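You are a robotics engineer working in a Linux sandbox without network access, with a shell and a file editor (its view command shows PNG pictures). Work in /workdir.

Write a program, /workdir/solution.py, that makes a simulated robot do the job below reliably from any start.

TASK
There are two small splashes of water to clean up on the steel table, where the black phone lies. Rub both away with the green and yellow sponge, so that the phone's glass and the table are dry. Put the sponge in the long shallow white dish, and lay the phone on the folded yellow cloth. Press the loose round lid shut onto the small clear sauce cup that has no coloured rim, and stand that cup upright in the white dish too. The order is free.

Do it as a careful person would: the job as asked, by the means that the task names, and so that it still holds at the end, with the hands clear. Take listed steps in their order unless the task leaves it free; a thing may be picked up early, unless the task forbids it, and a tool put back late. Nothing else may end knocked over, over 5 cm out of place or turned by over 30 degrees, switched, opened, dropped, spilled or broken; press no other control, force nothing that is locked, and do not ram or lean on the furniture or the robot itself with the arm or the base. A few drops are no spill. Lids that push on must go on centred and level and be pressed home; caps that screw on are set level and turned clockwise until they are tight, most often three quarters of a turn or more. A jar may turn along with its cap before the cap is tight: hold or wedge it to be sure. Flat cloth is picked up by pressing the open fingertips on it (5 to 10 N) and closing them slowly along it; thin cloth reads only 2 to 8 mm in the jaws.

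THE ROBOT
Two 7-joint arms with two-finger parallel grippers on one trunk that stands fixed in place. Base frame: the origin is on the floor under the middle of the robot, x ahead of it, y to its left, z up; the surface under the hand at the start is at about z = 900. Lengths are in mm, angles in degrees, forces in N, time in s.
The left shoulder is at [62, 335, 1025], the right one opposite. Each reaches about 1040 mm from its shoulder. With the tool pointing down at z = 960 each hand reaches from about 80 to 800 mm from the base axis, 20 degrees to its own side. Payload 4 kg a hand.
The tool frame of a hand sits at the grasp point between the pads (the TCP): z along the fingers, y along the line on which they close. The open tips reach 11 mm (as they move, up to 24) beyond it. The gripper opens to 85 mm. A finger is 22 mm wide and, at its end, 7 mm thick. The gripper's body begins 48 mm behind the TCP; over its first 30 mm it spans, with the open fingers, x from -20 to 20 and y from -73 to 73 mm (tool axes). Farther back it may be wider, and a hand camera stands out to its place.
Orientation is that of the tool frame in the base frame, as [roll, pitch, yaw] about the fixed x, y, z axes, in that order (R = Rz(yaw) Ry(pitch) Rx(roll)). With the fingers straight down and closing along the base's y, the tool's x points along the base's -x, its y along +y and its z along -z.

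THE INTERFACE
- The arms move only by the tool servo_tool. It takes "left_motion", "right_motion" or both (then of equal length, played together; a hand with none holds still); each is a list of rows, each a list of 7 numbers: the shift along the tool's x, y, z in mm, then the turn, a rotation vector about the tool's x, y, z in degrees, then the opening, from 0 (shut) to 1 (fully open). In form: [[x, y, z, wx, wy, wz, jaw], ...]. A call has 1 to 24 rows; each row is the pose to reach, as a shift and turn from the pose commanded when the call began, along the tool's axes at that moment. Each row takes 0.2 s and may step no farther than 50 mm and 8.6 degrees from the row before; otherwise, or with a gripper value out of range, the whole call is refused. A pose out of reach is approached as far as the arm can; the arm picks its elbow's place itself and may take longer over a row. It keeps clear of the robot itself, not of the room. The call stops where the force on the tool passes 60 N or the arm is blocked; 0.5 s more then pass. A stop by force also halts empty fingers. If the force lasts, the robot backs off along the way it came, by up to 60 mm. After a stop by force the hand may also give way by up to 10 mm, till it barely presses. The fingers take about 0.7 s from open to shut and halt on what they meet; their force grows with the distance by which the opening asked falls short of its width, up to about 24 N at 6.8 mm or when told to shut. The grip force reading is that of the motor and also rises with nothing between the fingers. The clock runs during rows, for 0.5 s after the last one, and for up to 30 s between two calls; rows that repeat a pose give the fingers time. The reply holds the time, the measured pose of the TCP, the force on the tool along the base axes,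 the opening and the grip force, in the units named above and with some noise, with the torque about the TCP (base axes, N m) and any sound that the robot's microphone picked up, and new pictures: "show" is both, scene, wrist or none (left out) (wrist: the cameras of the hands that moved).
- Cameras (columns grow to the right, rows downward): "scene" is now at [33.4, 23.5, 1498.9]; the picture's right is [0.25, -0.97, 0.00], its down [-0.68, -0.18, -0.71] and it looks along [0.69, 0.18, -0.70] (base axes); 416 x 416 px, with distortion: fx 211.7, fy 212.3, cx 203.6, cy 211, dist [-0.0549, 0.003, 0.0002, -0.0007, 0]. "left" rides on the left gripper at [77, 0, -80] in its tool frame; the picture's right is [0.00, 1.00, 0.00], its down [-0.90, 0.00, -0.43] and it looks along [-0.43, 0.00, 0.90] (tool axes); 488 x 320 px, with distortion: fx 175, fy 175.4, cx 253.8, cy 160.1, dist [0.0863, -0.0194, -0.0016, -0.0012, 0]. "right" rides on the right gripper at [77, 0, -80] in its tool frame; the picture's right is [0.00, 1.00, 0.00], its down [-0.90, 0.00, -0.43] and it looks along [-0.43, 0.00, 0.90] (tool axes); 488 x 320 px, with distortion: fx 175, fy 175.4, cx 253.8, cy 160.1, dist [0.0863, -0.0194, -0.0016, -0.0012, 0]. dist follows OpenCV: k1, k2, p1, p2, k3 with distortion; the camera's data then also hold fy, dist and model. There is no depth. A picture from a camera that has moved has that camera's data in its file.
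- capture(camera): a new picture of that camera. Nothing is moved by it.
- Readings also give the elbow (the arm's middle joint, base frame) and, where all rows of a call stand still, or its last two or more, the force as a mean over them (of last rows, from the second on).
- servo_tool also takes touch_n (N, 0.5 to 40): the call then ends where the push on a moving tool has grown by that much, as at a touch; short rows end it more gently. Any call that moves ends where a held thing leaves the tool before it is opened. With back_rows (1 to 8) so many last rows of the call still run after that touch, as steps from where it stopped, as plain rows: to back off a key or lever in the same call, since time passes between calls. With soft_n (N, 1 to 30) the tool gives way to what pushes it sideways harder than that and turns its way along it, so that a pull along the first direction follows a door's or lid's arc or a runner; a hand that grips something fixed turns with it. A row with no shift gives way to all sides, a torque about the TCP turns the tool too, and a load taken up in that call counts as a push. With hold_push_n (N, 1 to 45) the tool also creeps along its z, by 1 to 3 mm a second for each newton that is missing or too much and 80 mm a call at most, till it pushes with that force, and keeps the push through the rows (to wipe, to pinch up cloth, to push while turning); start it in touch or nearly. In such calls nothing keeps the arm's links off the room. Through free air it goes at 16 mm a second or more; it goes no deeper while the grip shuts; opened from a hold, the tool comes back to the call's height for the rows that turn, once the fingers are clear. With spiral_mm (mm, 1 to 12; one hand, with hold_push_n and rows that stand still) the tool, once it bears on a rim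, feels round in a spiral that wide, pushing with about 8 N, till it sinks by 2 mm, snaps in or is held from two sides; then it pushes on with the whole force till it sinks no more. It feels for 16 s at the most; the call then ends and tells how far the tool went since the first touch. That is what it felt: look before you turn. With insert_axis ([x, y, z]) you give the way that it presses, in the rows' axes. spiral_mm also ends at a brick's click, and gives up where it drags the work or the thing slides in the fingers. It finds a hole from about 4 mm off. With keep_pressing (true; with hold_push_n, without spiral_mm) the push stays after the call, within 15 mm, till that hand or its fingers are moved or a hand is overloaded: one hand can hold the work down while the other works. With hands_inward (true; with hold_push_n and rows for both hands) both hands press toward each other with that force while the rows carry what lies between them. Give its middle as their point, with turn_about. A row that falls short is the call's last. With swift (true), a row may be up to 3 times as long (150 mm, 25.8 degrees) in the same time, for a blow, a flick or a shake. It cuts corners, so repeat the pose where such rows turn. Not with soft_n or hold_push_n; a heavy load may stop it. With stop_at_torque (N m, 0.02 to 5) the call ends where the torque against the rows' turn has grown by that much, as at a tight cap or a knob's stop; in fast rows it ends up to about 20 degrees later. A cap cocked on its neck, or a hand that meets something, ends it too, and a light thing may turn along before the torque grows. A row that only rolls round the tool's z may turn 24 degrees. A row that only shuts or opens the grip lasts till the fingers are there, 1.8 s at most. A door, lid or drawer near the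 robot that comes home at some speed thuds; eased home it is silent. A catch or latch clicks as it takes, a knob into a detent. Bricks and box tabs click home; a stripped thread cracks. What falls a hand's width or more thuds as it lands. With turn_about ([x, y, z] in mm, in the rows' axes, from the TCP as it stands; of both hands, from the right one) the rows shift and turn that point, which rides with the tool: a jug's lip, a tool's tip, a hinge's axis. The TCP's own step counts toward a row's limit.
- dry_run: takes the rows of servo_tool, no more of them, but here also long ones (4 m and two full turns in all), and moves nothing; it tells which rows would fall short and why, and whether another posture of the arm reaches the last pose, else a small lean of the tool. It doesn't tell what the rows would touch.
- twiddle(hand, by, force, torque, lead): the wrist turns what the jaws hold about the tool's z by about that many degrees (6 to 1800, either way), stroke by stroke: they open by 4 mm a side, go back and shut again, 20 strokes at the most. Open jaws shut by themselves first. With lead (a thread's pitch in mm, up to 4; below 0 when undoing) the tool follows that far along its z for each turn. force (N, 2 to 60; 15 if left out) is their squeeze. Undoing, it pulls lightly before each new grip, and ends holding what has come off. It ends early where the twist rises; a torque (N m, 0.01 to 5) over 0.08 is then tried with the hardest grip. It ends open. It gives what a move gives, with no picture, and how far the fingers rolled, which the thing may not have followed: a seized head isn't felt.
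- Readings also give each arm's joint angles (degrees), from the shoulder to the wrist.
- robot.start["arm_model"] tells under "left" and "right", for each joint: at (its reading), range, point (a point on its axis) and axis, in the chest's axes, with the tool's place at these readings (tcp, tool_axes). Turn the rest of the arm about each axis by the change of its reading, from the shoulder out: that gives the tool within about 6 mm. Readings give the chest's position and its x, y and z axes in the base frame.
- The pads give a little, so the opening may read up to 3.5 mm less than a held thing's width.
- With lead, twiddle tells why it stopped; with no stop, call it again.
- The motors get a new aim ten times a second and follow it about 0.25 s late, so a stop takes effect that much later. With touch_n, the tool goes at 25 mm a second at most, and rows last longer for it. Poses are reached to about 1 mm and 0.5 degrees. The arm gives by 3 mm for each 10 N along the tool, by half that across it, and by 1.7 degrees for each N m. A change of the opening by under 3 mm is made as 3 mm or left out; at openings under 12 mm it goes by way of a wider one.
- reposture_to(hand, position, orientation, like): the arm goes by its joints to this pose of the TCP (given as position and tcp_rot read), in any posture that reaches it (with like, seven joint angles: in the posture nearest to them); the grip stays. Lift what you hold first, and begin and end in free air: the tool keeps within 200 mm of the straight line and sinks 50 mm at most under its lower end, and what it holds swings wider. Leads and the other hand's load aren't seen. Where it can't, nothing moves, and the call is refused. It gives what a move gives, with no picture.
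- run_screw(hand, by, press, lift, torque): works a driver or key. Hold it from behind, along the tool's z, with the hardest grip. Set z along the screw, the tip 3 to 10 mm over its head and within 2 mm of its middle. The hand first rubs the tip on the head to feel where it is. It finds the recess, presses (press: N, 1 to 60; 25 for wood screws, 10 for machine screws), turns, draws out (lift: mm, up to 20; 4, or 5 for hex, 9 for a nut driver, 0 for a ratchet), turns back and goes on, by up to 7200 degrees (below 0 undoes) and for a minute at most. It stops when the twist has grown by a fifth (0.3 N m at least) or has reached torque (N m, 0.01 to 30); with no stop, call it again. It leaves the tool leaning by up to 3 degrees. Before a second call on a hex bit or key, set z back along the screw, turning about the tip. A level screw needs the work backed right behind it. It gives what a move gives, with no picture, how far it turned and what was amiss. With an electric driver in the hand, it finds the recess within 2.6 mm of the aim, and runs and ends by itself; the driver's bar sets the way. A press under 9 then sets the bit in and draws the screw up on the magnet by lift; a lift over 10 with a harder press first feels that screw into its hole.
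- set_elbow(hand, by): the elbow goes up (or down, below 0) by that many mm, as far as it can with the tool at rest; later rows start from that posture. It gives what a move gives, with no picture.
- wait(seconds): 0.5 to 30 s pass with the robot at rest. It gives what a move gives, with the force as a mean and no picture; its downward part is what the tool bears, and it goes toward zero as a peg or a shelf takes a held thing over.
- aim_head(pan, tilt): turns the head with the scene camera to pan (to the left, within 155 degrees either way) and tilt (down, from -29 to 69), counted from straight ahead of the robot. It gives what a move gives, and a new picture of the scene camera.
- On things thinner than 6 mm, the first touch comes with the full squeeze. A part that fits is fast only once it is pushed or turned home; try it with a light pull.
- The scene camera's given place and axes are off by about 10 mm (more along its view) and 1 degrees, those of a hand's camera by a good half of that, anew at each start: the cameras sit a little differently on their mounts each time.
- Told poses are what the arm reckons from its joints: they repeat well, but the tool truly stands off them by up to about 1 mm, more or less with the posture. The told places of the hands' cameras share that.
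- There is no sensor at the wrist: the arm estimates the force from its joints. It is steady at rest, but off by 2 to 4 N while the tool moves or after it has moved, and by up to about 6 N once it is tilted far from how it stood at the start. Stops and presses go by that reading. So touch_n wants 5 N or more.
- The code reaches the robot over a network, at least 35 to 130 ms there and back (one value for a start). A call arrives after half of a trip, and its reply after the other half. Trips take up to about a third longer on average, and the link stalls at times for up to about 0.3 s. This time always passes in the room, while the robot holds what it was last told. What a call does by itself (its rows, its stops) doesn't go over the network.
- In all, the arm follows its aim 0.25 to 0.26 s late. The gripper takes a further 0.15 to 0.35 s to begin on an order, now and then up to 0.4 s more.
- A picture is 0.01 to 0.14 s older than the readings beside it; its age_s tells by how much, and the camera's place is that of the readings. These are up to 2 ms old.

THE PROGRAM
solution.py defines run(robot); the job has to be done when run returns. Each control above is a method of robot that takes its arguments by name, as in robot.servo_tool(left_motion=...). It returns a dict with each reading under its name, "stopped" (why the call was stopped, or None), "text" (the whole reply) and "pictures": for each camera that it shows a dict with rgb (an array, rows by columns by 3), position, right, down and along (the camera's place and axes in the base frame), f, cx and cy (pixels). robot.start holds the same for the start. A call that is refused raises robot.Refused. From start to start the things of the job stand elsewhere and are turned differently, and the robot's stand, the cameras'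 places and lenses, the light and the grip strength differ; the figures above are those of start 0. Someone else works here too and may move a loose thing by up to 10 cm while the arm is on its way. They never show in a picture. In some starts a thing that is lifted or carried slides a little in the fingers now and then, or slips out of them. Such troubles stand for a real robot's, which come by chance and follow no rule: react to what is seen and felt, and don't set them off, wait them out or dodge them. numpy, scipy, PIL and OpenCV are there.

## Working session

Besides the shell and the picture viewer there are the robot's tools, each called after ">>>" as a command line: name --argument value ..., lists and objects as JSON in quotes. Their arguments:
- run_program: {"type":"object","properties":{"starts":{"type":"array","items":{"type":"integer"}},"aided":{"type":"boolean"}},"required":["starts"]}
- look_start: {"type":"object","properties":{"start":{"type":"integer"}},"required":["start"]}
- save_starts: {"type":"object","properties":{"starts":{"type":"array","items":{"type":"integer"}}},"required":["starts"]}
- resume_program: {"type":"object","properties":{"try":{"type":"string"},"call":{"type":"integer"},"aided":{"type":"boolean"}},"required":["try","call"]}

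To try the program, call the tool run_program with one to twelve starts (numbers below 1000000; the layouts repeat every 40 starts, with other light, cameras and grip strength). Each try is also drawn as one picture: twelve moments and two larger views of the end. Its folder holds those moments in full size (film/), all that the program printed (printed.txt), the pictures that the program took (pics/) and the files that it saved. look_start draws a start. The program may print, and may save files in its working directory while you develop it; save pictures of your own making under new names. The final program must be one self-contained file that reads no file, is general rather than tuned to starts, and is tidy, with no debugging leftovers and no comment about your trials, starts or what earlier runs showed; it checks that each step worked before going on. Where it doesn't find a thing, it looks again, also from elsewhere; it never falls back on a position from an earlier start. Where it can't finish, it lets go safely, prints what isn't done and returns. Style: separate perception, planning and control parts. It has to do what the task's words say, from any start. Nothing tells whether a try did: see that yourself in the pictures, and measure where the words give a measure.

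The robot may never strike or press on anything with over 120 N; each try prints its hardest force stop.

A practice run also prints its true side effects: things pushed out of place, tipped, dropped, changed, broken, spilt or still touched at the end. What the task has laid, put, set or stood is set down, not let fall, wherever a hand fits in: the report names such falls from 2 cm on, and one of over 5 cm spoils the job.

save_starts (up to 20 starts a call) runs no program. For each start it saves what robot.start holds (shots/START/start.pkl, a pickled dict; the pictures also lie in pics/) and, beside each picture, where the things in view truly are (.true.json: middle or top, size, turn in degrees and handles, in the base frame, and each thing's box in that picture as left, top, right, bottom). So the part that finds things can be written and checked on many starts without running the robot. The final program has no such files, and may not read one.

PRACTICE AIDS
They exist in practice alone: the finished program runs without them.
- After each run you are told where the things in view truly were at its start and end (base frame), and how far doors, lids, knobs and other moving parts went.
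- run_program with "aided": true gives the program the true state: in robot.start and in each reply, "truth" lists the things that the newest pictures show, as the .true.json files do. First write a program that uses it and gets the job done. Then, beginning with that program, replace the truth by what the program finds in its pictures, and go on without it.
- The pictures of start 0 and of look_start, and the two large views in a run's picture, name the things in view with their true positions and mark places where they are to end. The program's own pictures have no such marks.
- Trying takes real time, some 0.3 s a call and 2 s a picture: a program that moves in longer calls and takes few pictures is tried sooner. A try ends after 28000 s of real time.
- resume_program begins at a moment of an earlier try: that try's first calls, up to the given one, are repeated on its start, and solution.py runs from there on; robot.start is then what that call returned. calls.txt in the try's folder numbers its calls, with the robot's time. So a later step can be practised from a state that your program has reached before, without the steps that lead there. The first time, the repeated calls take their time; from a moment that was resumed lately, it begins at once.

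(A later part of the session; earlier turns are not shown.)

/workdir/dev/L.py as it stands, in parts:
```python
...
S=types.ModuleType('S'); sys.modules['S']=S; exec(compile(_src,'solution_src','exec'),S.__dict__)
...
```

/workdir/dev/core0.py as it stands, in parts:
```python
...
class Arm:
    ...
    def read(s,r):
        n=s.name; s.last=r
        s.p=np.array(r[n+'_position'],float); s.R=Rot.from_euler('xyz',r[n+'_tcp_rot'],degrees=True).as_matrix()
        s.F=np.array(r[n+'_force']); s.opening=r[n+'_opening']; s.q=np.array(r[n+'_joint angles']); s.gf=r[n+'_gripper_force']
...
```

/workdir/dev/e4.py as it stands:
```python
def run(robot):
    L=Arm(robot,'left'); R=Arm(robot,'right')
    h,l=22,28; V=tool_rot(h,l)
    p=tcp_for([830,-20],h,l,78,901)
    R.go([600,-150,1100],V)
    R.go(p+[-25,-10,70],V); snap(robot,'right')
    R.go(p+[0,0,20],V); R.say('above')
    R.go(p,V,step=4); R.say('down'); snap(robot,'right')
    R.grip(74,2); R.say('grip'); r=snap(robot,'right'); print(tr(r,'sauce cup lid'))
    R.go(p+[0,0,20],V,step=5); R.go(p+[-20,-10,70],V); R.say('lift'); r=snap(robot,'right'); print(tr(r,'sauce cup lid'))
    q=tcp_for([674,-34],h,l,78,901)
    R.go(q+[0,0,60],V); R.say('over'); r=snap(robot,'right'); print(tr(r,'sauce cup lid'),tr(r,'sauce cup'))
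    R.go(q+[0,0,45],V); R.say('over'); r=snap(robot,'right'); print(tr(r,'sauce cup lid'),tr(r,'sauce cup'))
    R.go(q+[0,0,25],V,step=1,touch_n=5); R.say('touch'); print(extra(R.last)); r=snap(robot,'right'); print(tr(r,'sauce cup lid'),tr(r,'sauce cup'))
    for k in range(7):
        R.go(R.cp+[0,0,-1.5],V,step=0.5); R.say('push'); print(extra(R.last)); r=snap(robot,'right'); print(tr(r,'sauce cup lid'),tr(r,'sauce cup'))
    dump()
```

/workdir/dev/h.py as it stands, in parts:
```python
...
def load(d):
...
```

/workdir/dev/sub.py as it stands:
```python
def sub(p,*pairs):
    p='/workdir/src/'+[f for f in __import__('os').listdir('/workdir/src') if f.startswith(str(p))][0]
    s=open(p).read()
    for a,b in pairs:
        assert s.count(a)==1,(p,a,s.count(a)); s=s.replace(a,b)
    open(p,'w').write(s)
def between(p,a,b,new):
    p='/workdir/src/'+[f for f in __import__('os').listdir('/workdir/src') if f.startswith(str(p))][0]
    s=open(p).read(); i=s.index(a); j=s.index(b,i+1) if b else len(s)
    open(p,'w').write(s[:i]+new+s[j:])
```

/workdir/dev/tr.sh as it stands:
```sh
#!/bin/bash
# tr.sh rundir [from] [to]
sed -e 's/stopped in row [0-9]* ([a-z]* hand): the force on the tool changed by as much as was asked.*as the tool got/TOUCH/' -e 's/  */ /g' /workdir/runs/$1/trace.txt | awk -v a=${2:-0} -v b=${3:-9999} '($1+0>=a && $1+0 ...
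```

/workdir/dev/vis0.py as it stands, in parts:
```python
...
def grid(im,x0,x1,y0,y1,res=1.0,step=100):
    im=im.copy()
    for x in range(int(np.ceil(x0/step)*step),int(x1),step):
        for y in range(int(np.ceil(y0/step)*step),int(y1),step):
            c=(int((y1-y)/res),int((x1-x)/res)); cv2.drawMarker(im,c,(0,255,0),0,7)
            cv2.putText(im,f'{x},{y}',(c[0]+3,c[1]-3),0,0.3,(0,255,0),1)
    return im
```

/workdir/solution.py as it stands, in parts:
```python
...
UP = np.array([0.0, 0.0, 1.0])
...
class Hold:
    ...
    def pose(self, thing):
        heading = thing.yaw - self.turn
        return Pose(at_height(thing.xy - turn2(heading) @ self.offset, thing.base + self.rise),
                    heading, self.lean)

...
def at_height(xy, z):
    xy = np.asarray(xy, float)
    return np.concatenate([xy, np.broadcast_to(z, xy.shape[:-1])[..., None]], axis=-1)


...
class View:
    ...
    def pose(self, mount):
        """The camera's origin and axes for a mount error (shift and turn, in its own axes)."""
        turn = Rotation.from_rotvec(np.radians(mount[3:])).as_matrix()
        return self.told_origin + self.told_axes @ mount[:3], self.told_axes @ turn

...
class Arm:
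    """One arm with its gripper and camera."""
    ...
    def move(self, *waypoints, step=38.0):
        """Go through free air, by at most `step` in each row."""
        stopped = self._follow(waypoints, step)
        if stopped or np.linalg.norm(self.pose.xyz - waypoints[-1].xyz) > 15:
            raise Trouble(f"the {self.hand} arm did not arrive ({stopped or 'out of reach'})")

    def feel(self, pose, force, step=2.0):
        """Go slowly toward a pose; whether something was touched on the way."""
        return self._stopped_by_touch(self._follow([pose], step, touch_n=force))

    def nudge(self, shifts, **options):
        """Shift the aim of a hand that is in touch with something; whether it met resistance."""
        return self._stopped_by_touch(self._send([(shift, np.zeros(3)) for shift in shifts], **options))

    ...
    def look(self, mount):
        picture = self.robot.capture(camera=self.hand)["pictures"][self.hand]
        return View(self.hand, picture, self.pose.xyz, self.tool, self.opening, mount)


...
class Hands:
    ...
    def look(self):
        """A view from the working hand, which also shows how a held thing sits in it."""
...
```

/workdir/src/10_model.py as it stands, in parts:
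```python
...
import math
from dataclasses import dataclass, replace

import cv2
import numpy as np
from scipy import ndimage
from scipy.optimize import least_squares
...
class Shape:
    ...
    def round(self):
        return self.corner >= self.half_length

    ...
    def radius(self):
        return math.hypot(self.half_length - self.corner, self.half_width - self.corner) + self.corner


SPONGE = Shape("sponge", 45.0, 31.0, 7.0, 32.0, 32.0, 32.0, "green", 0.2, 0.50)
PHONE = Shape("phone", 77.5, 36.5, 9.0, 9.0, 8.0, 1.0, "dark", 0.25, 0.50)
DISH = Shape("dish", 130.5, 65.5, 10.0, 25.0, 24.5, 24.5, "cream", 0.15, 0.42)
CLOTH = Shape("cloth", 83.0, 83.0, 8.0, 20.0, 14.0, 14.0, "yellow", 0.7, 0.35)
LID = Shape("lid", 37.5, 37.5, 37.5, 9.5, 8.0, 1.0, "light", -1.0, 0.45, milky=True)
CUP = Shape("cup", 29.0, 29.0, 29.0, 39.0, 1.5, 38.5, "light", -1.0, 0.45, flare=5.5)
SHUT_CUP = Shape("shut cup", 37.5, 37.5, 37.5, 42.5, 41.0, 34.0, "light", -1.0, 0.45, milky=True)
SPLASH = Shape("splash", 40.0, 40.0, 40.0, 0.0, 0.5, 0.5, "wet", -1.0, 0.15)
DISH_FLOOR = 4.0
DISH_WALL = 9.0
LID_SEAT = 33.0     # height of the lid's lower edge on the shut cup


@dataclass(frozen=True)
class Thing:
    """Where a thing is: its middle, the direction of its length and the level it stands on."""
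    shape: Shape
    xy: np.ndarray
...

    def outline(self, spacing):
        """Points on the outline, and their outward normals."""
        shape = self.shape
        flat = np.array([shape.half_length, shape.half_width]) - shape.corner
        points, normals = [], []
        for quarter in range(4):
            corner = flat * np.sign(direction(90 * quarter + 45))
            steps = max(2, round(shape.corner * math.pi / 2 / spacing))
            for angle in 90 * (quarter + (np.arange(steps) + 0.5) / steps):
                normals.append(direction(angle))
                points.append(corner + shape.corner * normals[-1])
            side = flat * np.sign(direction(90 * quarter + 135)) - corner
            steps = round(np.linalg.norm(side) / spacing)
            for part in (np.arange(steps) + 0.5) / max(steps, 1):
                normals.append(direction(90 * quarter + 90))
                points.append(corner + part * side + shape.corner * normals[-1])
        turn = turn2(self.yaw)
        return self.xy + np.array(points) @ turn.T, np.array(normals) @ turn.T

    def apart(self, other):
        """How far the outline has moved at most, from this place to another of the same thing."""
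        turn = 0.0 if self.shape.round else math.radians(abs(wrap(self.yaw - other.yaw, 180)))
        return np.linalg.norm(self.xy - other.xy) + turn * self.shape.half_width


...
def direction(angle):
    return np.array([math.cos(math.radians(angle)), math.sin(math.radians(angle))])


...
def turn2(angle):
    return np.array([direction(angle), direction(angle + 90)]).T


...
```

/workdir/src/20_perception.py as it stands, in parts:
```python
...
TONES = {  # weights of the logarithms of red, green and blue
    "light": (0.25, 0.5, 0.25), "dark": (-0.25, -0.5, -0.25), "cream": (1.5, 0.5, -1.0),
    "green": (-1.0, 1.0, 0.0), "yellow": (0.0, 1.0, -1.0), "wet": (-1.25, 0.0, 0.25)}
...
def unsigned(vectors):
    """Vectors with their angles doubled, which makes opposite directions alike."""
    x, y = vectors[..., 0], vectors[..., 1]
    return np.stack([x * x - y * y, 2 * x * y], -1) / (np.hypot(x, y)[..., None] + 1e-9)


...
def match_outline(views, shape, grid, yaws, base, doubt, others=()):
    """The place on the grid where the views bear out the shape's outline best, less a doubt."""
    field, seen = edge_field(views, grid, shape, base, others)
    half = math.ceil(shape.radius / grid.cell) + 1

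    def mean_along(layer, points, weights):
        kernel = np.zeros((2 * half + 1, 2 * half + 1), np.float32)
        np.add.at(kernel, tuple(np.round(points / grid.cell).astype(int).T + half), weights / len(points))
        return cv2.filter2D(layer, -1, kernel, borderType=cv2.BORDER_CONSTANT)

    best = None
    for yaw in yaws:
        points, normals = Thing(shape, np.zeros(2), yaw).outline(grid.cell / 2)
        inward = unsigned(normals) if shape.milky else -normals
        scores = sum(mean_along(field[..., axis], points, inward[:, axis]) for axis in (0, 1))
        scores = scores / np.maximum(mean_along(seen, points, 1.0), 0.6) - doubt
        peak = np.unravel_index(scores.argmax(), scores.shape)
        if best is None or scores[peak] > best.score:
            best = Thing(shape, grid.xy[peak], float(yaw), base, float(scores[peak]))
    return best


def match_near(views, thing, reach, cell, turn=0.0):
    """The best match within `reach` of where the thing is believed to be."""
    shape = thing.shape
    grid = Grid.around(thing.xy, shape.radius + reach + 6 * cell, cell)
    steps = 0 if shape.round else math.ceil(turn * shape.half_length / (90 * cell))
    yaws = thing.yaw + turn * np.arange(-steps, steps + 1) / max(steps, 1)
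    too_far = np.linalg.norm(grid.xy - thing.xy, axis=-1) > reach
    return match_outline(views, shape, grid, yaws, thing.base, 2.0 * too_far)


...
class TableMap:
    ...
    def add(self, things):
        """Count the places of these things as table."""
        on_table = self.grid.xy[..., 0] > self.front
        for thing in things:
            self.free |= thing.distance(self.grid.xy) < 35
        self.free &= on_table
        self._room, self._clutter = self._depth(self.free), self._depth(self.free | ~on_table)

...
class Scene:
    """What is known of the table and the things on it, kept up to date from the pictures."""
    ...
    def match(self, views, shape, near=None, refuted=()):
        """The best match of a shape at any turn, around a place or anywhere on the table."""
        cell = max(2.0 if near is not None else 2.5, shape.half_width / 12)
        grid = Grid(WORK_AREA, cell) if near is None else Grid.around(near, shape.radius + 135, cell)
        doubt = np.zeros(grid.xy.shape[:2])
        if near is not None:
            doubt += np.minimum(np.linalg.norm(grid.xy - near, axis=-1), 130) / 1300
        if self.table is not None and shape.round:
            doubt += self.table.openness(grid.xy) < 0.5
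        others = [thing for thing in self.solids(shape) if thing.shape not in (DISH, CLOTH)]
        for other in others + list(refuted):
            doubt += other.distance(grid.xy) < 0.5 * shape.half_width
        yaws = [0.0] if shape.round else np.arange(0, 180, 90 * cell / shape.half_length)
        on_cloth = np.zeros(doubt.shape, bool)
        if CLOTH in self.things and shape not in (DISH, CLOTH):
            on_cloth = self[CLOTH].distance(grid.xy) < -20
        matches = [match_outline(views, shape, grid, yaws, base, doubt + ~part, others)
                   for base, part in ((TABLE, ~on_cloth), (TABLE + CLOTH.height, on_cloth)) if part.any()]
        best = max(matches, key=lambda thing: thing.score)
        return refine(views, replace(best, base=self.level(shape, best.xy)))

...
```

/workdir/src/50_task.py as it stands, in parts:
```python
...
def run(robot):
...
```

```bash
cat /tmp/bash_jobs.1000/f2fa2df67166/stdout; top -bn1 | head -12; nproc
```

```text
top - 09:49:14 up  2:03,  0 users,  load average: 1.01, 0.95, 0.69
Tasks: 83 total, 2 running, 81 sleep, 0 d-sleep, 0 stopped, 0 zombie
%Cpu(s): 52.4 us,  2.4 sy,  0.0 ni, 45.2 id,  0.0 wa,  0.0 hi,  0.0 si,  0.0 st 
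MiB Mem :   3984.7 total,   3264.2 free,    710.8 used,    229.0 buff/cache     
MiB Swap:      0.0 total,      0.0 free,      0.0 used.   3274.0 avail Mem 

  PID USER      PR  NI    VIRT    RES    SHR S  %CPU  %MEM     TIME+ COMMAND
 2844 agent     20   0  891100 458764  58292 R  96.9  11.2   9:44.46 python3.13
 2412 root      20   0       0      0      0 I   4.8   0.0   0:19.41 kdamond.0
    1 root      10 -10   62336  11572   9296 S   0.0   0.3   0:22.03 process_a+
    2 root      20   0       0      0      0 S   0.0   0.0   0:00.01 kthreadd
    3 root      20   0       0      0      0 S   0.0   0.0   0:00.00 pool_work+
2
```

```bash
cd /workdir; cat > /tmp/b.py <<'EOF'
import sys; sys.path.insert(0,'/workdir/dev')
from L import *
import cProfile,pstats
good=pickle.load(open('/tmp/dish.pkl','rb')); print(len(good))
sc=Scene()
def f():
    for tag,v,th,sh in good[:5]: sc.match([v],DISH,th.xy+[20,-10])
cProfile.run('f()','/tmp/p'); pstats.Stats('/tmp/p').sort_stats('cumtime').print_stats(12)
EOF
python /tmp/b.py | cut -c1-150 | tail -22; cat /tmp/bash_jobs.1000/f2fa2df67166/stdout
```

```text
Fri Dec 25 09:49:36 2026    /tmp/p

         669020 function calls (668873 primitive calls) in 9.128 seconds

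   Ordered by: cumulative time
   List reduced from 257 to 12 due to restriction <12>

   ncalls  tottime  percall  cumtime  percall filename:lineno(function)
        1    0.000    0.000    9.128    9.128 {built-in method builtins.exec}
        1    0.000    0.000    9.128    9.128 <string>:1(<module>)
        1    0.000    0.000    9.128    9.128 /tmp/b.py:6(f)
        5    0.003    0.001    9.127    1.825 solution_src:555(match)
        5    0.134    0.027    8.652    1.730 solution_src:339(match_outline)
      720    0.092    0.000    6.981    0.010 solution_src:344(mean_along)
      720    6.735    0.009    6.735    0.009 {filter2D}
      240    0.053    0.000    4.719    0.020 {built-in method builtins.sum}
      720    0.014    0.000    4.666    0.006 solution_src:353(<genexpr>)
      250    0.828    0.003    1.453    0.006 solution_src:89(outline)
        5    0.001    0.000    0.462    0.092 solution_src:406(refine)
    74218    0.158    0.000    0.357    0.000 solution_src:160(direction)
```

```bash
cd /workdir; kill -- -$(cat /tmp/bash_jobs.1000/f2fa2df67166/pid); cat > /tmp/e.py <<'EOF'
import sys; sys.path.insert(0,'/workdir/dev')
from sub import *
sub(10,("from dataclasses import dataclass, replace\n","from dataclasses import dataclass, replace\nfrom functools import lru_cache\n"),
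("from scipy import ndimage","from scipy import fft, ndimage"),
('''        return math.hypot(self.half_length - self.corner, self.half_width - self.corner) + self.corner
''','''        return math.hypot(self.half_length - self.corner, self.half_width - self.corner) + self.corner

    @lru_cache(maxsize=None)
    def outline(self, spacing):
        """Points on the outline, and their outward normals."""
        flat = np.array([self.half_length, self.half_width]) - self.corner
        points, normals = [], []
        for quarter in range(4):
            corner = flat * np.sign(direction(90 * quarter + 45))
            steps = max(2, round(self.corner * math.pi / 2 / spacing))
            for angle in 90 * (quarter + (np.arange(steps) + 0.5) / steps):
                normals.append(direction(angle))
                points.append(corner + self.corner * normals[-1])
            side = flat * np.sign(direction(90 * quarter + 135)) - corner
            steps = round(np.linalg.norm(side) / spacing)
            for part in (np.arange(steps) + 0.5) / max(steps, 1):
                normals.append(direction(90 * quarter + 90))
                points.append(corner + part * side + self.corner * normals[-1])
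        return np.array(points), np.array(normals)
'''))
between(10,'''    def outline(self, spacing):
        """Points on the outline, and their outward normals."""
        shape = self.shape''','    def apart(','''    def outline(self, spacing):
        points, normals = self.shape.outline(spacing)
        return self.xy + points @ turn2(self.yaw).T, normals @ turn2(self.yaw).T

''')
between(20,'''    half = math.ceil(shape.radius / grid.cell) + 1

    def mean_along''','def match_near','''    size = [fft.next_fast_len(side + math.ceil(shape.radius / grid.cell) + 1, True) for side in seen.shape]
    spectra = fft.rfft2(np.float32([field[..., 0], field[..., 1], seen]), size)
    best = None
    for yaw in yaws:
        points, normals = Thing(shape, np.zeros(2), yaw).outline(grid.cell / 2)
        inward = unsigned(normals) if shape.milky else -normals
        kernels = np.zeros([3] + size, np.float32)
        for kernel, weights in zip(kernels, (*inward.T, 1.0)):
            np.add.at(kernel, tuple(-np.round(points / grid.cell).astype(int).T), weights / len(points))
        along_x, along_y, share_seen = spectra * fft.rfft2(kernels)
        support, share_seen = fft.irfft2([along_x + along_y, share_seen], size)[:, :len(seen), :len(seen.T)]
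        scores = support / np.maximum(share_seen, 0.6) - doubt
        peak = np.unravel_index(scores.argmax(), scores.shape)
        if best is None or scores[peak] > best.score:
            best = Thing(shape, grid.xy[peak], float(yaw), base, float(scores[peak]))
    return best


''')
EOF
python /tmp/e.py; python /tmp/b.py | cut -c1-150 | tail -18
cat > /tmp/a.py <<'EOF'
import sys; sys.path.insert(0,'/workdir/dev')
from L import *
good=pickle.load(open('/tmp/dish.pkl','rb'))
for a,b,con in ((1,1,0.15),(2,.3,0.05),(3,.3,0.05),(3,0,0.0),(3,0,-1),(2,0,-1),(2,.15,-1)):
    S.TONES['cream']=(a+b/4,b/2,-a+b/4); D=replace(DISH,contrast=con); S.DISH=D
    sc=Scene(); E=[];Z=[]
    for tag,v,th,sh in good:
        m=sc.match([v],D,th.xy+[20,-10]); E.append(np.linalg.norm(m.xy-th.xy)); Z.append(m.score)
    E=np.array(E);Z=np.array(Z)
    print(a,b,con,'bad',(E>5).sum(),'med err %.1f'%np.median(E),'p90 %.1f'%np.percentile(E,90),'score min/10/50',np.percentile(Z,[0,10,50]).round(2).tolist(),[(good[i][0],round(E[i]),round(Z[i],2)) for i in np.where(E>5)[0]][:6],flush=True)
EOF
time python /tmp/a.py | cut -c1-400
```

```text
   Ordered by: cumulative time
   List reduced from 283 to 12 due to restriction <12>

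   ncalls  tottime  percall  cumtime  percall filename:lineno(function)
        1    0.000    0.000    1.197    1.197 {built-in method builtins.exec}
        1    0.000    0.000    1.197    1.197 <string>:1(<module>)
        1    0.000    0.000    1.197    1.197 /tmp/b.py:6(f)
        5    0.006    0.001    1.197    0.239 solution_src:558(match)
        5    0.165    0.033    0.744    0.149 solution_src:343(match_outline)
        5    0.002    0.000    0.439    0.088 solution_src:409(refine)


1 1 0.15 bad 34 med err 14.8 p90 256.4 score min/10/50 [0.35, 0.42, 0.63] [('t0surv', 26, np.float64(0.56)), ('t1surv', 11, np.float64(0.5)), ('t1ladl', 22, np.float64(0.62)), ('13surv', 41, np.float64(0.49)), ('t3surv', 263, np.float64(0.6)), ('t3surv', 13, np.float64(0.63))]
2 0.3 0.05 bad 13 med err 0.9 p90 261.0 score min/10/50 [0.23, 0.54, 0.77] [('t1surv', 44, np.float64(0.23)), ('t3surv', 261, np.float64(0.59)), ('t3surv', 264, np.float64(0.65)), ('t4surv', 312, np.float64(0.56)), ('t4surv', 314, np.float64(0.54)), ('t4surv', 307, np.float64(0.59))]
3 0.3 0.05 bad 11 med err 0.8 p90 260.6 score min/10/50 [0.25, 0.57, 0.81] [('t1surv', 39, np.float64(0.25)), ('t3surv', 261, np.float64(0.6)), ('t3surv', 264, np.float64(0.66)), ('t4surv', 314, np.float64(0.57)), ('t4surv', 315, np.float64(0.55)), ('t4surv', 307, np.float64(0.6))]
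3 0 0.0 bad 16 med err 2.6 p90 305.7 score min/10/50 [0.23, 0.54, 0.76] [('t0surv', 13, np.float64(0.69)), ('t0surv', 314, np.float64(0.54)), ('t1surv', 375, np.float64(0.23)), ('t1ladl', 61, np.float64(0.57)), ('13surv', 294, np.float64(0.42)), ('t3surv', 261, np.float64(0.59))]
3 0 -1 bad 2 med err 2.2 p90 3.4 score min/10/50 [0.49, 0.71, 0.78] [('t0surv', 30, np.float64(0.71)), ('t1ladl', 61, np.float64(0.57))]
2 0 -1 bad 2 med err 2.2 p90 3.4 score min/10/50 [0.45, 0.65, 0.73] [('t0surv', 30, np.float64(0.65)), ('t1ladl', 59, np.float64(0.52))]
2 0.15 -1 bad 2 med err 0.9 p90 2.0 score min/10/50 [0.45, 0.68, 0.79] [('t1surv', 8, np.float64(0.45)), ('t8surv', 356, np.float64(0.65))]
real	1m34.218s
user	1m30.709s
sys	0m3.222s
```

```bash
cd /workdir; cat > /tmp/e.py <<'EOF'
import sys; sys.path.insert(0,'/workdir/dev')
from sub import *
sub(20,('''            doubt += np.minimum(np.linalg.norm(grid.xy - near, axis=-1), 130) / 1300
''','''            away = np.linalg.norm(grid.xy - near, axis=-1)
            doubt += away / 1300 + (away > 135)
'''))
EOF
python /tmp/e.py; sed -i 's/^for a,b,con in .*/for a,b,con in ((2,.15,-1),(3,.15,-1),(3,.3,-1),(4,.3,-1),(4,.15,-1)):/' /tmp/a.py; time python /tmp/a.py | cut -c1-400
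```

```text
2 0.15 -1 bad 1 med err 0.9 p90 1.9 score min/10/50 [0.45, 0.68, 0.79] [('t1surv', 8, np.float64(0.45))]
3 0.15 -1 bad 0 med err 0.9 p90 2.0 score min/10/50 [0.47, 0.73, 0.82] []
3 0.3 -1 bad 1 med err 0.8 p90 1.8 score min/10/50 [0.49, 0.72, 0.84] [('t1surv', 8, np.float64(0.49))]
4 0.3 -1 bad 1 med err 0.9 p90 1.9 score min/10/50 [0.5, 0.75, 0.87] [('t1surv', 12, np.float64(0.5))]
4 0.15 -1 bad 0 med err 1.1 p90 2.5 score min/10/50 [0.49, 0.76, 0.85] []
real	0m59.789s
user	0m57.452s
sys	0m2.274s
```

```bash
cd /workdir; dev/tr.sh 013_start5 49 53 190; echo; dev/tr.sh 013_start5 104 115 190; sed -n '50,53p' runs/013_start5/calls.txt | cut -c1-400; grep -l "lid" runs/00[2-8]*/printed.txt
```

```text
 49 116.4 . r [672.3 7. 966.3] F [0.3 1.3 1.7] w 77.7 
 50 117.4 . r [672.5 8.4 967.8] F [0.5 0. 0.8] w 77.7 
 51 118.4 truth moved sauce cup lid [671.0, 8.0, 954.0] -> [672.0, 7.0, 945.0] 0
 51 118.4 . r [673. 8.3 959.3] F [ 1. -0.5 1.5] w 77.7 
 52 120.5 . r [673.3 8.1 956.8] F [1.3 0.2 3.1] w 77.7 TOUCH 
 52 120.5 lower -> 6.0
 52 120.5 !! Trouble('the lid did not sit down level on the cup')
 52 120.5 recover
 52 120.5 let_go
 52 120.5 set_aside
 53 121.4 truth moved sauce cup lid [672.0, 7.0, 943.0] -> [671.0, 7.0, 953.0] 1

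104 236.4 . r [672.1 7.2 966.9] F [-0.7 0.2 1. ] w 77.7 
105 237.4 . r [672.7 7. 967. ] F [0.6 0.8 0. ] w 77.7 
106 238.4 truth moved sauce cup lid [672.0, 6.0, 953.0] -> [672.0, 7.0, 945.0] 0
106 238.4 . r [672.7 7.2 959.2] F [0.1 0.2 0.6] w 77.7 
107 241.0 truth moved sauce cup lid [672.0, 7.0, 945.0] -> [672.0, 7.0, 939.0] 0
107 241.0 . r [673.1 7.5 953.1] F [ 0.7 -0.9 2.2] w 77.7 TOUCH 
107 241.0 lower -> 2.6
108 242.2 . r [673.1 7.7 952.9] F [ 0.8 -0.7 4.3] w 77.7 
109 243.4 . r [672.9 7.6 952.8] F [1.6 0.1 7. ] w 77.7 
110 244.7 . r [673.3 7.8 952.6] F [ 0.3 -0.2 9.7] w 77.7 
111 245.9 . r [673.2 7.5 952.5] F [ 1.3 -0.2 11.6] w 77.7 
112 247.1 . r [673.2 8. 951.4] F [ 0.8 -0.6 13.9] w 77.7 ['heard: snap']
113 248.7 . r [673. 7.4 951.8] F [0.9 1.4 3.1] w 77.7 
114 250.2 . r [672.7 6.9 950.8] F [0.4 1. 0.6] w 85.3 
115 252.0 . r [ 646.2 -8.5 1013.9] F [ 1.7 0.9 -0.9] w 85.3 
115 252.0 stow_cup
115 252.0 pick shut cup 
50 117.4 s servo_tool
51 118.4 s servo_tool
52 120.5 s servo_tool
53 121.4 s servo_tool
```

```bash
cd /workdir; cat > dev/x1.py <<'EOF'
np.set_printoptions(suppress=True, linewidth=200, precision=1)
def run(robot):
    T={}
    class R:
        start=robot.start; Refused=robot.Refused
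        def __getattr__(s,name):
            def call(**kw):
                rep=getattr(robot,name)(**kw)
                for t in rep.get('truth',[]) or []:
                    if 'centre' in t: T[t['name']]=t
                s.last=rep
                return rep
            return call
    r=R(); arm=Arm(r,'right'); arm.asked=70.0
    arm.nudge([np.zeros(3)]); arm.look(np.zeros(6))
    def st():
        l,c=T['sauce cup lid'],T['sauce cup']
        return f"z{arm.pose.xyz[2]:.1f} F{arm.force[2]:.1f} d{(np.array(l['centre'])-c['centre'])[:2]} t{l['tilt']}/{c['tilt']}"+(' SNAP' if arm.snapped else '')
    home=arm.pose
    for d in (1.5,2.5,3.5,4.5):
        for a in (0,90,180,270):
            for _ in range(2):
                l,c=np.array(T['sauce cup lid']['centre']),np.array(T['sauce cup']['centre'])
                arm.move(replace(home,xyz=at_height(arm.pose.xyz[:2]+c[:2]-l[:2]+d*direction(a+30),964.0)))
            out=[st()]
            t=arm.feel(replace(home,xyz=at_height(arm.pose.xyz[:2],946.0)),5.0,step=1.2); out.append(st())
            for k in range(2):
                if arm.pose.xyz[2]<954: break
                arm.nudge([-s*UP for s in (0.8,1.6,2.4)]); out.append('P '+st())
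            for rad in (2,4):
                if arm.pose.xyz[2]<954: break
                arm.nudge([at_height(rad*direction(an),0) for an in range(0,361,45)]+[np.zeros(3)]); out.append('W '+st())
            print(d,a,' | '.join(out))
            arm.nudge([s*UP for s in (3,6,9,12)])
            arm.move(replace(home,xyz=at_height(arm.pose.xyz[:2],966.0)))
EOF
cat src/[1-4]*.py dev/x1.py > solution.py
```

```text
(no output)
```

>>> resume_program --try "013_start5" --call 48 --aided true

```text
start 5: the program ran to its end; ended at 325 s after 135 calls; force stops 0; side effects: sauce cup/cap is still touched; picture: runs/014_start5/film.png
truly, at the start (base frame, mm): sponge middle [435.0, -34.0, 916.0]; ladle rest top [523.0, 186.0, 904.0], turned -176.0 degrees; sauce cup middle [671.0, 6.0, 920.0], turned -1.0 degrees; ladle rest middle [523.0, 186.0, 912.0], turned -176.0 degrees; mobile phone middle [750.0, -194.0, 904.0], turned -64.0 degrees; folded cleaning cloth middle [730.0, 155.0, 910.0], turned -90.0 degrees; lid side flap middle [590.0, -332.0, 933.0], turned to 15.7 degrees (shut 104.0, open 0.0); lid side flap middle [824.0, 275.0, 1016.0], turned to -0.0 degrees (shut 101.0, open 0.0); sauce cup lid middle [780.0, -20.0, 905.0], turned -90.0 degrees; rice meal box middle [735.0, 395.0, 929.0], turned -88.0 degrees
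truly, at the end (base frame, mm): sponge middle [435.0, -34.0, 916.0]; ladle rest top [523.0, 186.0, 904.0], turned -176.0 degrees; sauce cup middle [660.0, -2.0, 920.0], turned -8.0 degrees; ladle rest middle [523.0, 186.0, 912.0], turned -176.0 degrees; mobile phone middle [750.0, -194.0, 904.0], turned -64.0 degrees; folded cleaning cloth middle [730.0, 155.0, 910.0], turned -90.0 degrees; sauce cup lid middle [664.0, -5.0, 952.0], turned -92.0 degrees; lid side flap middle [824.0, 275.0, 1016.0], turned to -0.0 degrees (shut 101.0, open 0.0); lid side flap middle [590.0, -332.0, 933.0], turned to 15.7 degrees (shut 104.0, open 0.0); bag of plastic spoons middle [1018.0, 27.0, 945.0], turned -90.0 degrees; bag of plastic spoons middle [1018.0, -74.0, 945.0], turned -90.0 degrees; cutlery tray middle [1018.0, -124.0, 950.0], turned -90.0 degrees; rice meal box middle [735.0, 395.0, 929.0], turned -88.0 degrees; lid side flap middle [795.0, -413.0, 964.0], turned to 1.9 degrees (shut 104.0, open 0.0); box lid middle [821.0, 398.0, 1025.0], turned to -8.0 degrees (shut 97.0, open 0.0); corner tab middle [670.0, 556.0, 901.0], turned to 0.0 degrees (shut 89.0, open 0.0)
truly, parts that move: lid side flap turns from 104 (shut) to 0 (open) degrees: 15.7 at the start, 15.7 to 15.7 on the way, 15.7 at the end; lid side flap turns from 101 (shut) to 0 (open) degrees: -0 at the start, -0 to -0 on the way, -0 at the end; lid side flap turns from 104 (shut) to 0 (open) degrees: 15.7 at the start, 15.7 to 15.7 on the way, 15.7 at the end; box lid turns from 98 (shut) to 0 (open) degrees: 98.4 at the start, 98.4 to 98.4 on the way, 98.4 at the end; box lid turns from 98 (shut) to 0 (open) degrees: 7.8 at the start, 7.8 to 7.8 on the way, 7.8 at the end; box lid turns from 98 (shut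) to 0 (open) degrees: 9.8 at the start, 9.8 to 9.8 on the way, 9.8 at the end; lid side flap turns from 104 (shut) to 0 (open) degrees: 1.3 at the start, 1.3 to 1.3 on the way, 1.3 at the end; corner tab turns from 89 (shut) to 0 (open) degrees: 0 at the start, 0 to 0 on the way, 0 at the end
/0 | z957.4 F2.4 d[0. 2.] t1/1 | P z957.2 F4.7 d[0. 1.] t1/2 | P z956.6 F7.2 d[0. 1.] t1/2 | W z953.1 F3.7 d[0. 0.] t1/0
1.5 180 z963.6 F0.3 d[-1. -1.] t1/0 | z953.1 F2.3 d[0. 0.] t0/0
1.5 270 z964.4 F-0.5 d[ 1. -1.] t0/0 | z956.4 F-0.1 d[0. 0.] t1/0 | P z954.4 F0.6 d[-1.  0.] t1/0 | P z953.2 F2.6 d[-1.  0.] t1/0
2.5 0 z964.6 F0.4 d[3. 1.] t1/0 | z955.3 F1.0 d[ 0. -1.] t3/0 | P z954.0 F4.1 d[0. 0.] t3/2 | P z952.8 F6.1 d[0. 0.] t1/1
2.5 90 z964.2 F-1.8 d[-1.  2.] t1/0 | z957.5 F1.7 d[-1.  2.] t1/1 | P z957.2 F3.7 d[-1.  2.] t1/1 | P z956.8 F5.6 d[0. 2.] t1/1 | W z956.4 F6.4 d[0. 2.] t1/1 | W z955.6 F4.7 d[0. 1.] t4/2
2.5 180 z963.2 F0.6 d[-2. -1.] t4/0 | z955.5 F0.8 d[-2.  0.] t4/1 | P z955.2 F3.8 d[-2. -1.] t4/1 | P z955.0 F6.2 d[-1. -1.] t4/1 | W z952.7 F2.5 d[0. 0.] t0/0
2.5 270 z964.0 F1.6 d[ 1. -2.] t0/0 | z957.6 F1.4 d[ 2. -2.] t0/1 | P z957.2 F4.5 d[ 3. -2.] t0/1 | P z956.7 F6.4 d[ 2. -2.] t0/1 | W z956.4 F4.3 d[ 2. -1.] t1/1 | W z956.6 F6.1 d[1. 0.] t2/3
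3.5 0 z963.3 F0.1 d[3. 1.] t3/0 | z956.2 F1.8 d[4. 2.] t4/0 | P z955.8 F3.8 d[4. 1.] t4/0 | P z955.2 F5.5 d[5. 1.] t5/0 | W z954.6 F5.5 d[5. 2.] t7/0 | W z954.7 F5.5 d[4. 2.] t7/0
3.5 90 z964.3 F0.9 d[-2.  4.] t7/0 | z957.8 F1.9 d[-1.  4.] t2/2 | P z957.3 F4.5 d[-2.  3.] t2/2 | P z957.0 F5.7 d[-2.  2.] t1/2 | W z956.7 F6.8 d[-2.  2.] t0/1 | W z956.3 F6.0 d[-2.  1.] t1/1
3.5 180 z964.4 F1.0 d[-3. -2.] t0/0 | z956.8 F1.4 d[-4. -1.] t1/0 | P z956.4 F3.1 d[-3. -1.] t1/1 | P z955.9 F5.5 d[-3. -1.] t2/1 | W z955.3 F3.4 d[-3. -2.] t5/0 | W z955.2 F4.5 d[-4. -1.] t6/0
3.5 270 z962.9 F1.8 d[ 2. -3.] t5/0 | z957.1 F2.9 d[ 2. -3.] t0/1 | P z956.9 F4.5 d[ 3. -3.] t0/1 | P z956.8 F6.4 d[ 2. -3.] t0/1 | W z956.6 F7.0 d[ 3. -2.] t1/1 | W z956.8 F5.8 d[ 2. -1.] t1/2
4.5 0 z964.1 F1.3 d[4. 1.] t1/0 | z956.1 F2.1 d[3. 2.] t4/0 | P z955.8 F4.6 d[4. 2.] t4/0 | P z955.7 F6.5 d[4. 2.] t3/0 | W z955.5 F6.0 d[5. 3.] t4/0 | W z955.3 F5.4 d[5. 3.] t5/0
4.5 90 z965.1 F0.8 d[-2.  4.] t5/0 | z957.7 F0.8 d[-2.  4.] t2/2 | P z957.4 F4.2 d[-1.  4.] t2/2 | P z957.0 F7.0 d[-1.  4.] t1/2 | W z956.4 F5.7 d[-1.  4.] t1/1 | W z956.5 F5.8 d[-2.  4.] t1/1
4.5 180 z963.6 F-0.8 d[-4. -2.] t1/0 | z957.5 F1.1 d[-4. -2.] t0/1 | P z956.7 F2.9 d[-3. -2.] t0/1 | P z956.0 F5.1 d[-4. -2.] t1/1 | W z955.7 F5.7 d[-3. -1.] t2/1 | W z955.7 F4.0 d[-3. -2.] t3/0
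4.5 270 z964.4 F0.9 d[ 2. -5.] t2/0 | z957.3 F1.7 d[ 2. -4.] t0/1 | P z957.0 F4.6 d[ 2. -4.] t1/1 | P z956.8 F6.6 d[ 3. -4.] t0/1 | W z956.8 F5.1 d[ 2. -4.] t0/1 | W z956.9 F7.1 d[ 2. -3.] t0/2
```

```bash
cd /workdir; head -c 500 runs/014_start5/printed.txt; echo; for r in 005 006 007 008; do echo == $r; grep -c . runs/${r}_start0/printed.txt; grep -n -i "lid\|snap" runs/${r}_start0/solution.py | head -3 | cut -c1-150; done; grep -l snap runs/*/printed.txt
```

```text
1.5 0 z964.6 F0.3 d[1. 2.] t0/0 | z957.3 F2.5 d[1. 2.] t1/1 | P z956.9 F5.3 d[1. 2.] t0/1 | P z956.4 F6.7 d[1. 1.] t2/2 | W z953.3 F3.5 d[0. 0.] t1/1
1.5 90 z964.6 F0.2 d[0. 2.] t2/0 | z957.4 F2.4 d[0. 2.] t1/1 | P z957.2 F4.7 d[0. 1.] t1/2 | P z956.6 F7.2 d[0. 1.] t1/2 | W z953.1 F3.7 d[0. 0.] t1/0
1.5 180 z963.6 F0.3 d[-1. -1.] t1/0 | z953.1 F2.3 d[0. 0.] t0/0
1.5 270 z964.4 F-0.5 d[ 1. -1.] t0/0 | z956.4 F-0.1 d[0. 0.] t1/0 | P z954.4 F0.6 d[-1.  0.] t1/0 | P z953.2 F2.6 d[-1.  0.] t1/0
2.5 0
== 005
82
49:def snap(robot,cam,tag=''):
68:    snap(robot,'right')
69:    R.go([489,93,1000],V); R.say('lift'); snap(robot,'right')
== 006
12
49:def snap(robot,cam,tag=''):
60:    look=lambda:(R.go([445,-150,1000],tool_rot(0,25)),snap(robot,'right'))
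74:        R.go([670,-205,1000],tool_rot(11,25)); r=snap(robot,'right'); print(tr(r,'mobile phone'))
== 007
34
49:def snap(robot,cam,tag=''):
69:    R.go(p+[-25,-10,70],V); snap(robot,'right')
71:    R.go(p,V,step=4); R.say('down'); snap(robot,'right')
== 008
33
49:def snap(robot,cam,tag=''):
68:        R.go(R.cp+[0,0,-2.5],V,step=0.5); R.say('push'); print(extra(R.last)); r=snap(robot,'right'); print(tr(r,'sauce cup lid'),tr(r,'sauce cup')
70:    R.go(R.cp+[0,0,60],V,step=5); R.say('lift'); print(extra(R.last)); r=snap(robot,'right'); print(tr(r,'sauce cup lid'),tr(r,'sauce cup'))
runs/008_start0/printed.txt
runs/010_start0/printed.txt
```

```bash
cd /workdir; sed -n 55,75p runs/008_start0/solution.py | cut -c1-200; cut -c1-260 runs/008_start0/printed.txt | head -20; cut -c1-330 runs/010_start0/printed.txt | head -30
```

```text
    for t in r.get('truth',[]):
        if t['name']==name and 'centre' in t: return {k:v for k,v in t.items() if k not in('name','box','size')}
def extra(r):
    return [l for l in r['text'].split('\n') if not l.startswith(('left','right','chest','head','time'))]
def tip(w): return 24.2-57.15*(1-math.sqrt(1-((w/2-5)/57.15)**2))
def tcp_for(c,h,lean,w,zt,dx=1.5):
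    th=math.radians(lean); t=tip(w)
    a=t*math.sin(th)-11*math.cos(th)*min(1,lean/15)+dx
    return np.array([c[0]-a*math.cos(math.radians(h)),c[1]-a*math.sin(math.radians(h)),zt+t*math.cos(th)+11*math.sin(th)])
def run(robot):
    L=Arm(robot,'left'); R=Arm(robot,'right'); R.jaw=74/85
    V=R.cR
    for k in range(10):
        R.go(R.cp+[0,0,-2.5],V,step=0.5); R.say('push'); print(extra(R.last)); r=snap(robot,'right'); print(tr(r,'sauce cup lid'),tr(r,'sauce cup'))
        if R.F[2]>36: break
    R.go(R.cp+[0,0,60],V,step=5); R.say('lift'); print(extra(R.last)); r=snap(robot,'right'); print(tr(r,'sauce cup lid'),tr(r,'sauce cup'))
    snap(robot,'scene')
    dump()
push right t 40.9 p [677.8 -33.1 949.9] err [0.6 0.3 1.1] aerr [ 0.1 -0.2 -0. ] F [ 1.   0.9 13.1] T [-0.18, 0.15, 0.1] open 78.5 gf 18.6 q [ 22.   37.7  -7.9  78.7  12.5  35.8 -13.3] stop None
['heard: snap']
{'centre': [676.0, -34.0, 938.0], 'yaw': -90.0, 'tilt': 0, 'foot_top_z': [933.0, 943.0]} {'centre': [676.0, -34.0, 919.0], 'yaw': 93.0, 'tilt': 0, 'foot_top_z': [899.0, 939.0]}
push right t 42.5 p [678.2 -32.9 949.7] err [1.  0.5 3.4] aerr [ 0.1 -0.3 -0. ] F [ 0.2  0.6 16. ] T [-0.19, 0.16, 0.08] open 78.5 gf 18.9 q [ 22.   37.7  -7.9  78.8  12.6  35.5 -13.4] stop None
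[]
{'centre': [676.0, -34.0, 938.0], 'yaw': -90.0, 'tilt': 0, 'foot_top_z': [933.0, 942.0]} {'centre': [676.0, -34.0, 919.0], 'yaw': 93.0, 'tilt': 0, 'foot_top_z': [899.0, 939.0]}
push right t 44.1 p [678.5 -32.5 948.7] err [1.3 0.9 4.9] aerr [ 0.2 -0.3  0. ] F [ 0.   0.4 16.6] T [-0.13, 0.15, 0.14] open 78.5 gf 19.8 q [ 22.1  37.8  -7.8  78.8  12.6  35.3 -13.4] stop None
[]
{'centre': [677.0, -34.0, 938.0], 'yaw': -90.0, 'tilt': 0, 'foot_top_z': [933.0, 942.0]} {'centre': [677.0, -34.0, 919.0], 'yaw': 93.0, 'tilt': 0, 'foot_top_z': [899.0, 939.0]}
push right t 45.7 p [678.7 -32.4 947. ] err [1.5 1.  5.7] aerr [ 0.2 -0.5  0. ] F [ 0.8  1.1 16.8] T [-0.38, 0.12, 0.1] open 78.5 gf 19.8 q [ 22.2  37.9  -7.7  79.   12.7  34.9 -13.6] stop None
[]
{'centre': [677.0, -34.0, 938.0], 'yaw': -90.0, 'tilt': 0, 'foot_top_z': [933.0, 942.0]} {'centre': [677.0, -34.0, 919.0], 'yaw': 93.0, 'tilt': 0, 'foot_top_z': [899.0, 939.0]}
push right t 47.4 p [678.2 -32.5 944.6] err [1.  0.9 5.8] aerr [ 0.3 -0.4  0. ] F [ 0.8  1.7 16.7] T [-0.32, 0.14, 0.15] open 78.5 gf 18.9 q [ 22.1  38.   -7.7  79.3  12.6  34.4 -13.5] stop None
[]
{'centre': [677.0, -34.0, 938.0], 'yaw': -90.0, 'tilt': 0, 'foot_top_z': [933.0, 942.0]} {'centre': [677.0, -34.0, 919.0], 'yaw': 93.0, 'tilt': 0, 'foot_top_z': [899.0, 939.0]}
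push right t 49.0 p [678.8 -32.3 941.7] err [1.6 1.1 5.4] aerr [ 0.3 -0.4  0. ] F [ 0.3  0.9 16.3] T [-0.17, 0.18, 0.13] open 78.5 gf 19.6 q [ 22.2  38.2  -7.6  79.5  12.7  34.1 -13.7] stop None
[]
{'centre': [677.0, -34.0, 938.0], 'yaw': -90.0, 'tilt': 0, 'foot_top_z': [933.0, 942.0]} {'centre': [677.0, -34.0, 919.0], 'yaw': 93.0, 'tilt': 0, 'foot_top_z': [899.0, 939.0]}
push right t 50.6 p [678.7 -32.7 939.2] err [1.5 0.7 5.4] aerr [ 0.3 -0.4  0. ] F [ 0.3  1.5 16.7] T [-0.09, 0.29, 0.1] open 77.9 gf 19.0 q [ 22.2  38.4  -7.6  79.7  12.7  33.6 -13.7] stop None
[]
(8, 0) [ 9. -1.] touch 955.9 [683.0, -34.0, 944.0] 2 [674.0, -34.0, 920.0] 0 []
   push 953.0 [-0.1  1.4 10.9] [684.0, -32.0, 941.0] 9 [674.0, -34.0, 919.0] 1 []
(0, 7) [1. 7.] touch 956.7 [675.0, -30.0, 945.0] 3 [673.0, -37.0, 921.0] 3 []
   push 954.9 [-1.  -0.2 13.4] [675.0, -29.0, 943.0] 2 [673.0, -36.0, 920.0] 1 []
(-6, 0) [-7. -1.] touch 955.3 [665.0, -37.0, 944.0] 1 [671.0, -37.0, 920.0] 0 []
   push 951.9 [ 1.3 -0.1 13.1] [666.0, -37.0, 941.0] 7 [672.0, -36.0, 919.0] 1 []
(0, -5) [-6.  0.] touch 953.3 [670.0, -42.0, 942.0] 7 [682.0, -40.0, 920.0] 0 []
   push 951.5 [ 1.2  1.2 14.8] [672.0, -42.0, 941.0] 9 [683.0, -39.0, 919.0] 0 []
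(4, 0) [4. 0.] touch 954.8 [686.0, -39.0, 944.0] 1 [680.0, -39.0, 920.0] 1 []
   push 951.7 [-0.4  0.9 11.8] [686.0, -38.0, 942.0] 7 [681.0, -39.0, 920.0] 2 []
(0, 4) [1. 4.] touch 953.4 [681.0, -37.0, 943.0] 7 [678.0, -38.0, 920.0] 0 []
   push 948.9 [1.9 0.9 9.5] [681.0, -36.0, 939.0] 1 [681.0, -36.0, 919.0] 0 []
(-3, 0) [-3.  0.] touch 953.7 [678.0, -37.0, 944.0] 0 [680.0, -37.0, 920.0] 1 []
   push 948.7 [ 0.7 -1.4  9.3] [678.0, -37.0, 939.0] 0 [679.0, -37.0, 919.0] 0 []
(0, 2) [0. 2.] touch 949.2 [678.0, -36.0, 939.0] 0 [677.0, -36.0, 920.0] 0 []
   push 947.5 [ 0.7  1.  11.5] [679.0, -35.0, 938.0] 0 [679.0, -35.0, 919.0] 0 ['heard: snap']
```

```bash
cd /workdir; python - <<'EOF'
s=open('dev/x1.py').read()
s=s.replace("for d in (1.5,2.5,3.5,4.5):","for d in (2,2.5,3,3.5):")
s=s.replace("""            for k in range(2):
                if arm.pose.xyz[2]<954: break
                arm.nudge([-s*UP for s in (0.8,1.6,2.4)]); out.append('P '+st())
            for rad in (2,4):
""","""            for k in range(7):
                if arm.pose.xyz[2]<953.3 or arm.force[2]>15: break
                arm.nudge([-s*UP for s in (0.8,1.6,2.4)])
            out.append('P '+st())
            for rad in (3,3):
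""").replace("if arm.pose.xyz[2]<954: break","if arm.pose.xyz[2]<953.3: break").replace("out=[st()]","out=[st().split(' ',2)[2]]").replace("; out.append(st())\n","; out.append(st().split(' ')[0])\n")
s=s.replace("            arm.nudge([s*UP for s in (3,6,9,12)])","            if 'SNAP' in ''.join(out): return\n            arm.nudge([s*UP for s in (3,6,9,12,15)])")
open('dev/x1.py','w').write(s)
EOF
cat src/[1-4]*.py dev/x1.py > solution.py
```

```text
(no output)
```

>>> resume_program --try "013_start5" --call 48 --aided true

```text
start 5: the program ran to its end; ended at 133 s after 13 calls; force stops 0; side effects: sauce cup/cap is still touched; picture: runs/015_start5/film.png
truly, at the start (base frame, mm): sponge middle [435.0, -34.0, 916.0]; ladle rest top [523.0, 186.0, 904.0], turned -176.0 degrees; sauce cup middle [671.0, 6.0, 920.0], turned -1.0 degrees; ladle rest middle [523.0, 186.0, 912.0], turned -176.0 degrees; mobile phone middle [750.0, -194.0, 904.0], turned -64.0 degrees; folded cleaning cloth middle [730.0, 155.0, 910.0], turned -90.0 degrees; lid side flap middle [590.0, -332.0, 933.0], turned to 15.7 degrees (shut 104.0, open 0.0); lid side flap middle [824.0, 275.0, 1016.0], turned to -0.0 degrees (shut 101.0, open 0.0); sauce cup lid middle [780.0, -20.0, 905.0], turned -90.0 degrees; rice meal box middle [735.0, 395.0, 929.0], turned -88.0 degrees
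truly, at the end (base frame, mm): sponge middle [435.0, -34.0, 916.0]; ladle rest top [523.0, 186.0, 904.0], turned -176.0 degrees; sauce cup middle [673.0, 8.0, 919.0], turned -4.0 degrees; ladle rest middle [523.0, 186.0, 912.0], turned -176.0 degrees; mobile phone middle [750.0, -194.0, 904.0], turned -64.0 degrees; folded cleaning cloth middle [730.0, 155.0, 910.0], turned -90.0 degrees; sauce cup lid middle [673.0, 8.0, 938.0], turned -92.0 degrees; lid side flap middle [824.0, 275.0, 1016.0], turned to -0.0 degrees (shut 101.0, open 0.0); bag of plastic spoons middle [1018.0, 27.0, 945.0], turned -90.0 degrees; bag of plastic spoons middle [1018.0, -74.0, 945.0], turned -90.0 degrees; lid side flap middle [590.0, -332.0, 933.0], turned to 15.7 degrees (shut 104.0, open 0.0); cutlery tray middle [1018.0, -124.0, 950.0], turned -90.0 degrees; rice meal box middle [735.0, 395.0, 929.0], turned -88.0 degrees; box lid middle [821.0, 398.0, 1025.0], turned to -8.0 degrees (shut 97.0, open 0.0); lid side flap middle [795.0, -413.0, 964.0], turned to 1.9 degrees (shut 104.0, open 0.0)
truly, parts that move: lid side flap turns from 104 (shut) to 0 (open) degrees: 15.7 at the start, 15.7 to 15.7 on the way, 15.7 at the end; lid side flap turns from 101 (shut) to 0 (open) degrees: -0 at the start, -0 to -0 on the way, -0 at the end; box lid turns from 97 (shut) to 0 (open) degrees: -8 at the start, -8 to -8 on the way, -8 at the end; lid side flap turns from 104 (shut) to 0 (open) degrees: 1.9 at the start, 1.9 to 1.9 on the way, 1.9 at the end
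2 0 d[2. 2.] t0/0 | z955.9 | P z954.1 F16.0 d[3. 2.] t7/0 | W z948.2 F12.1 d[0. 0.] t1/0 SNAP
```

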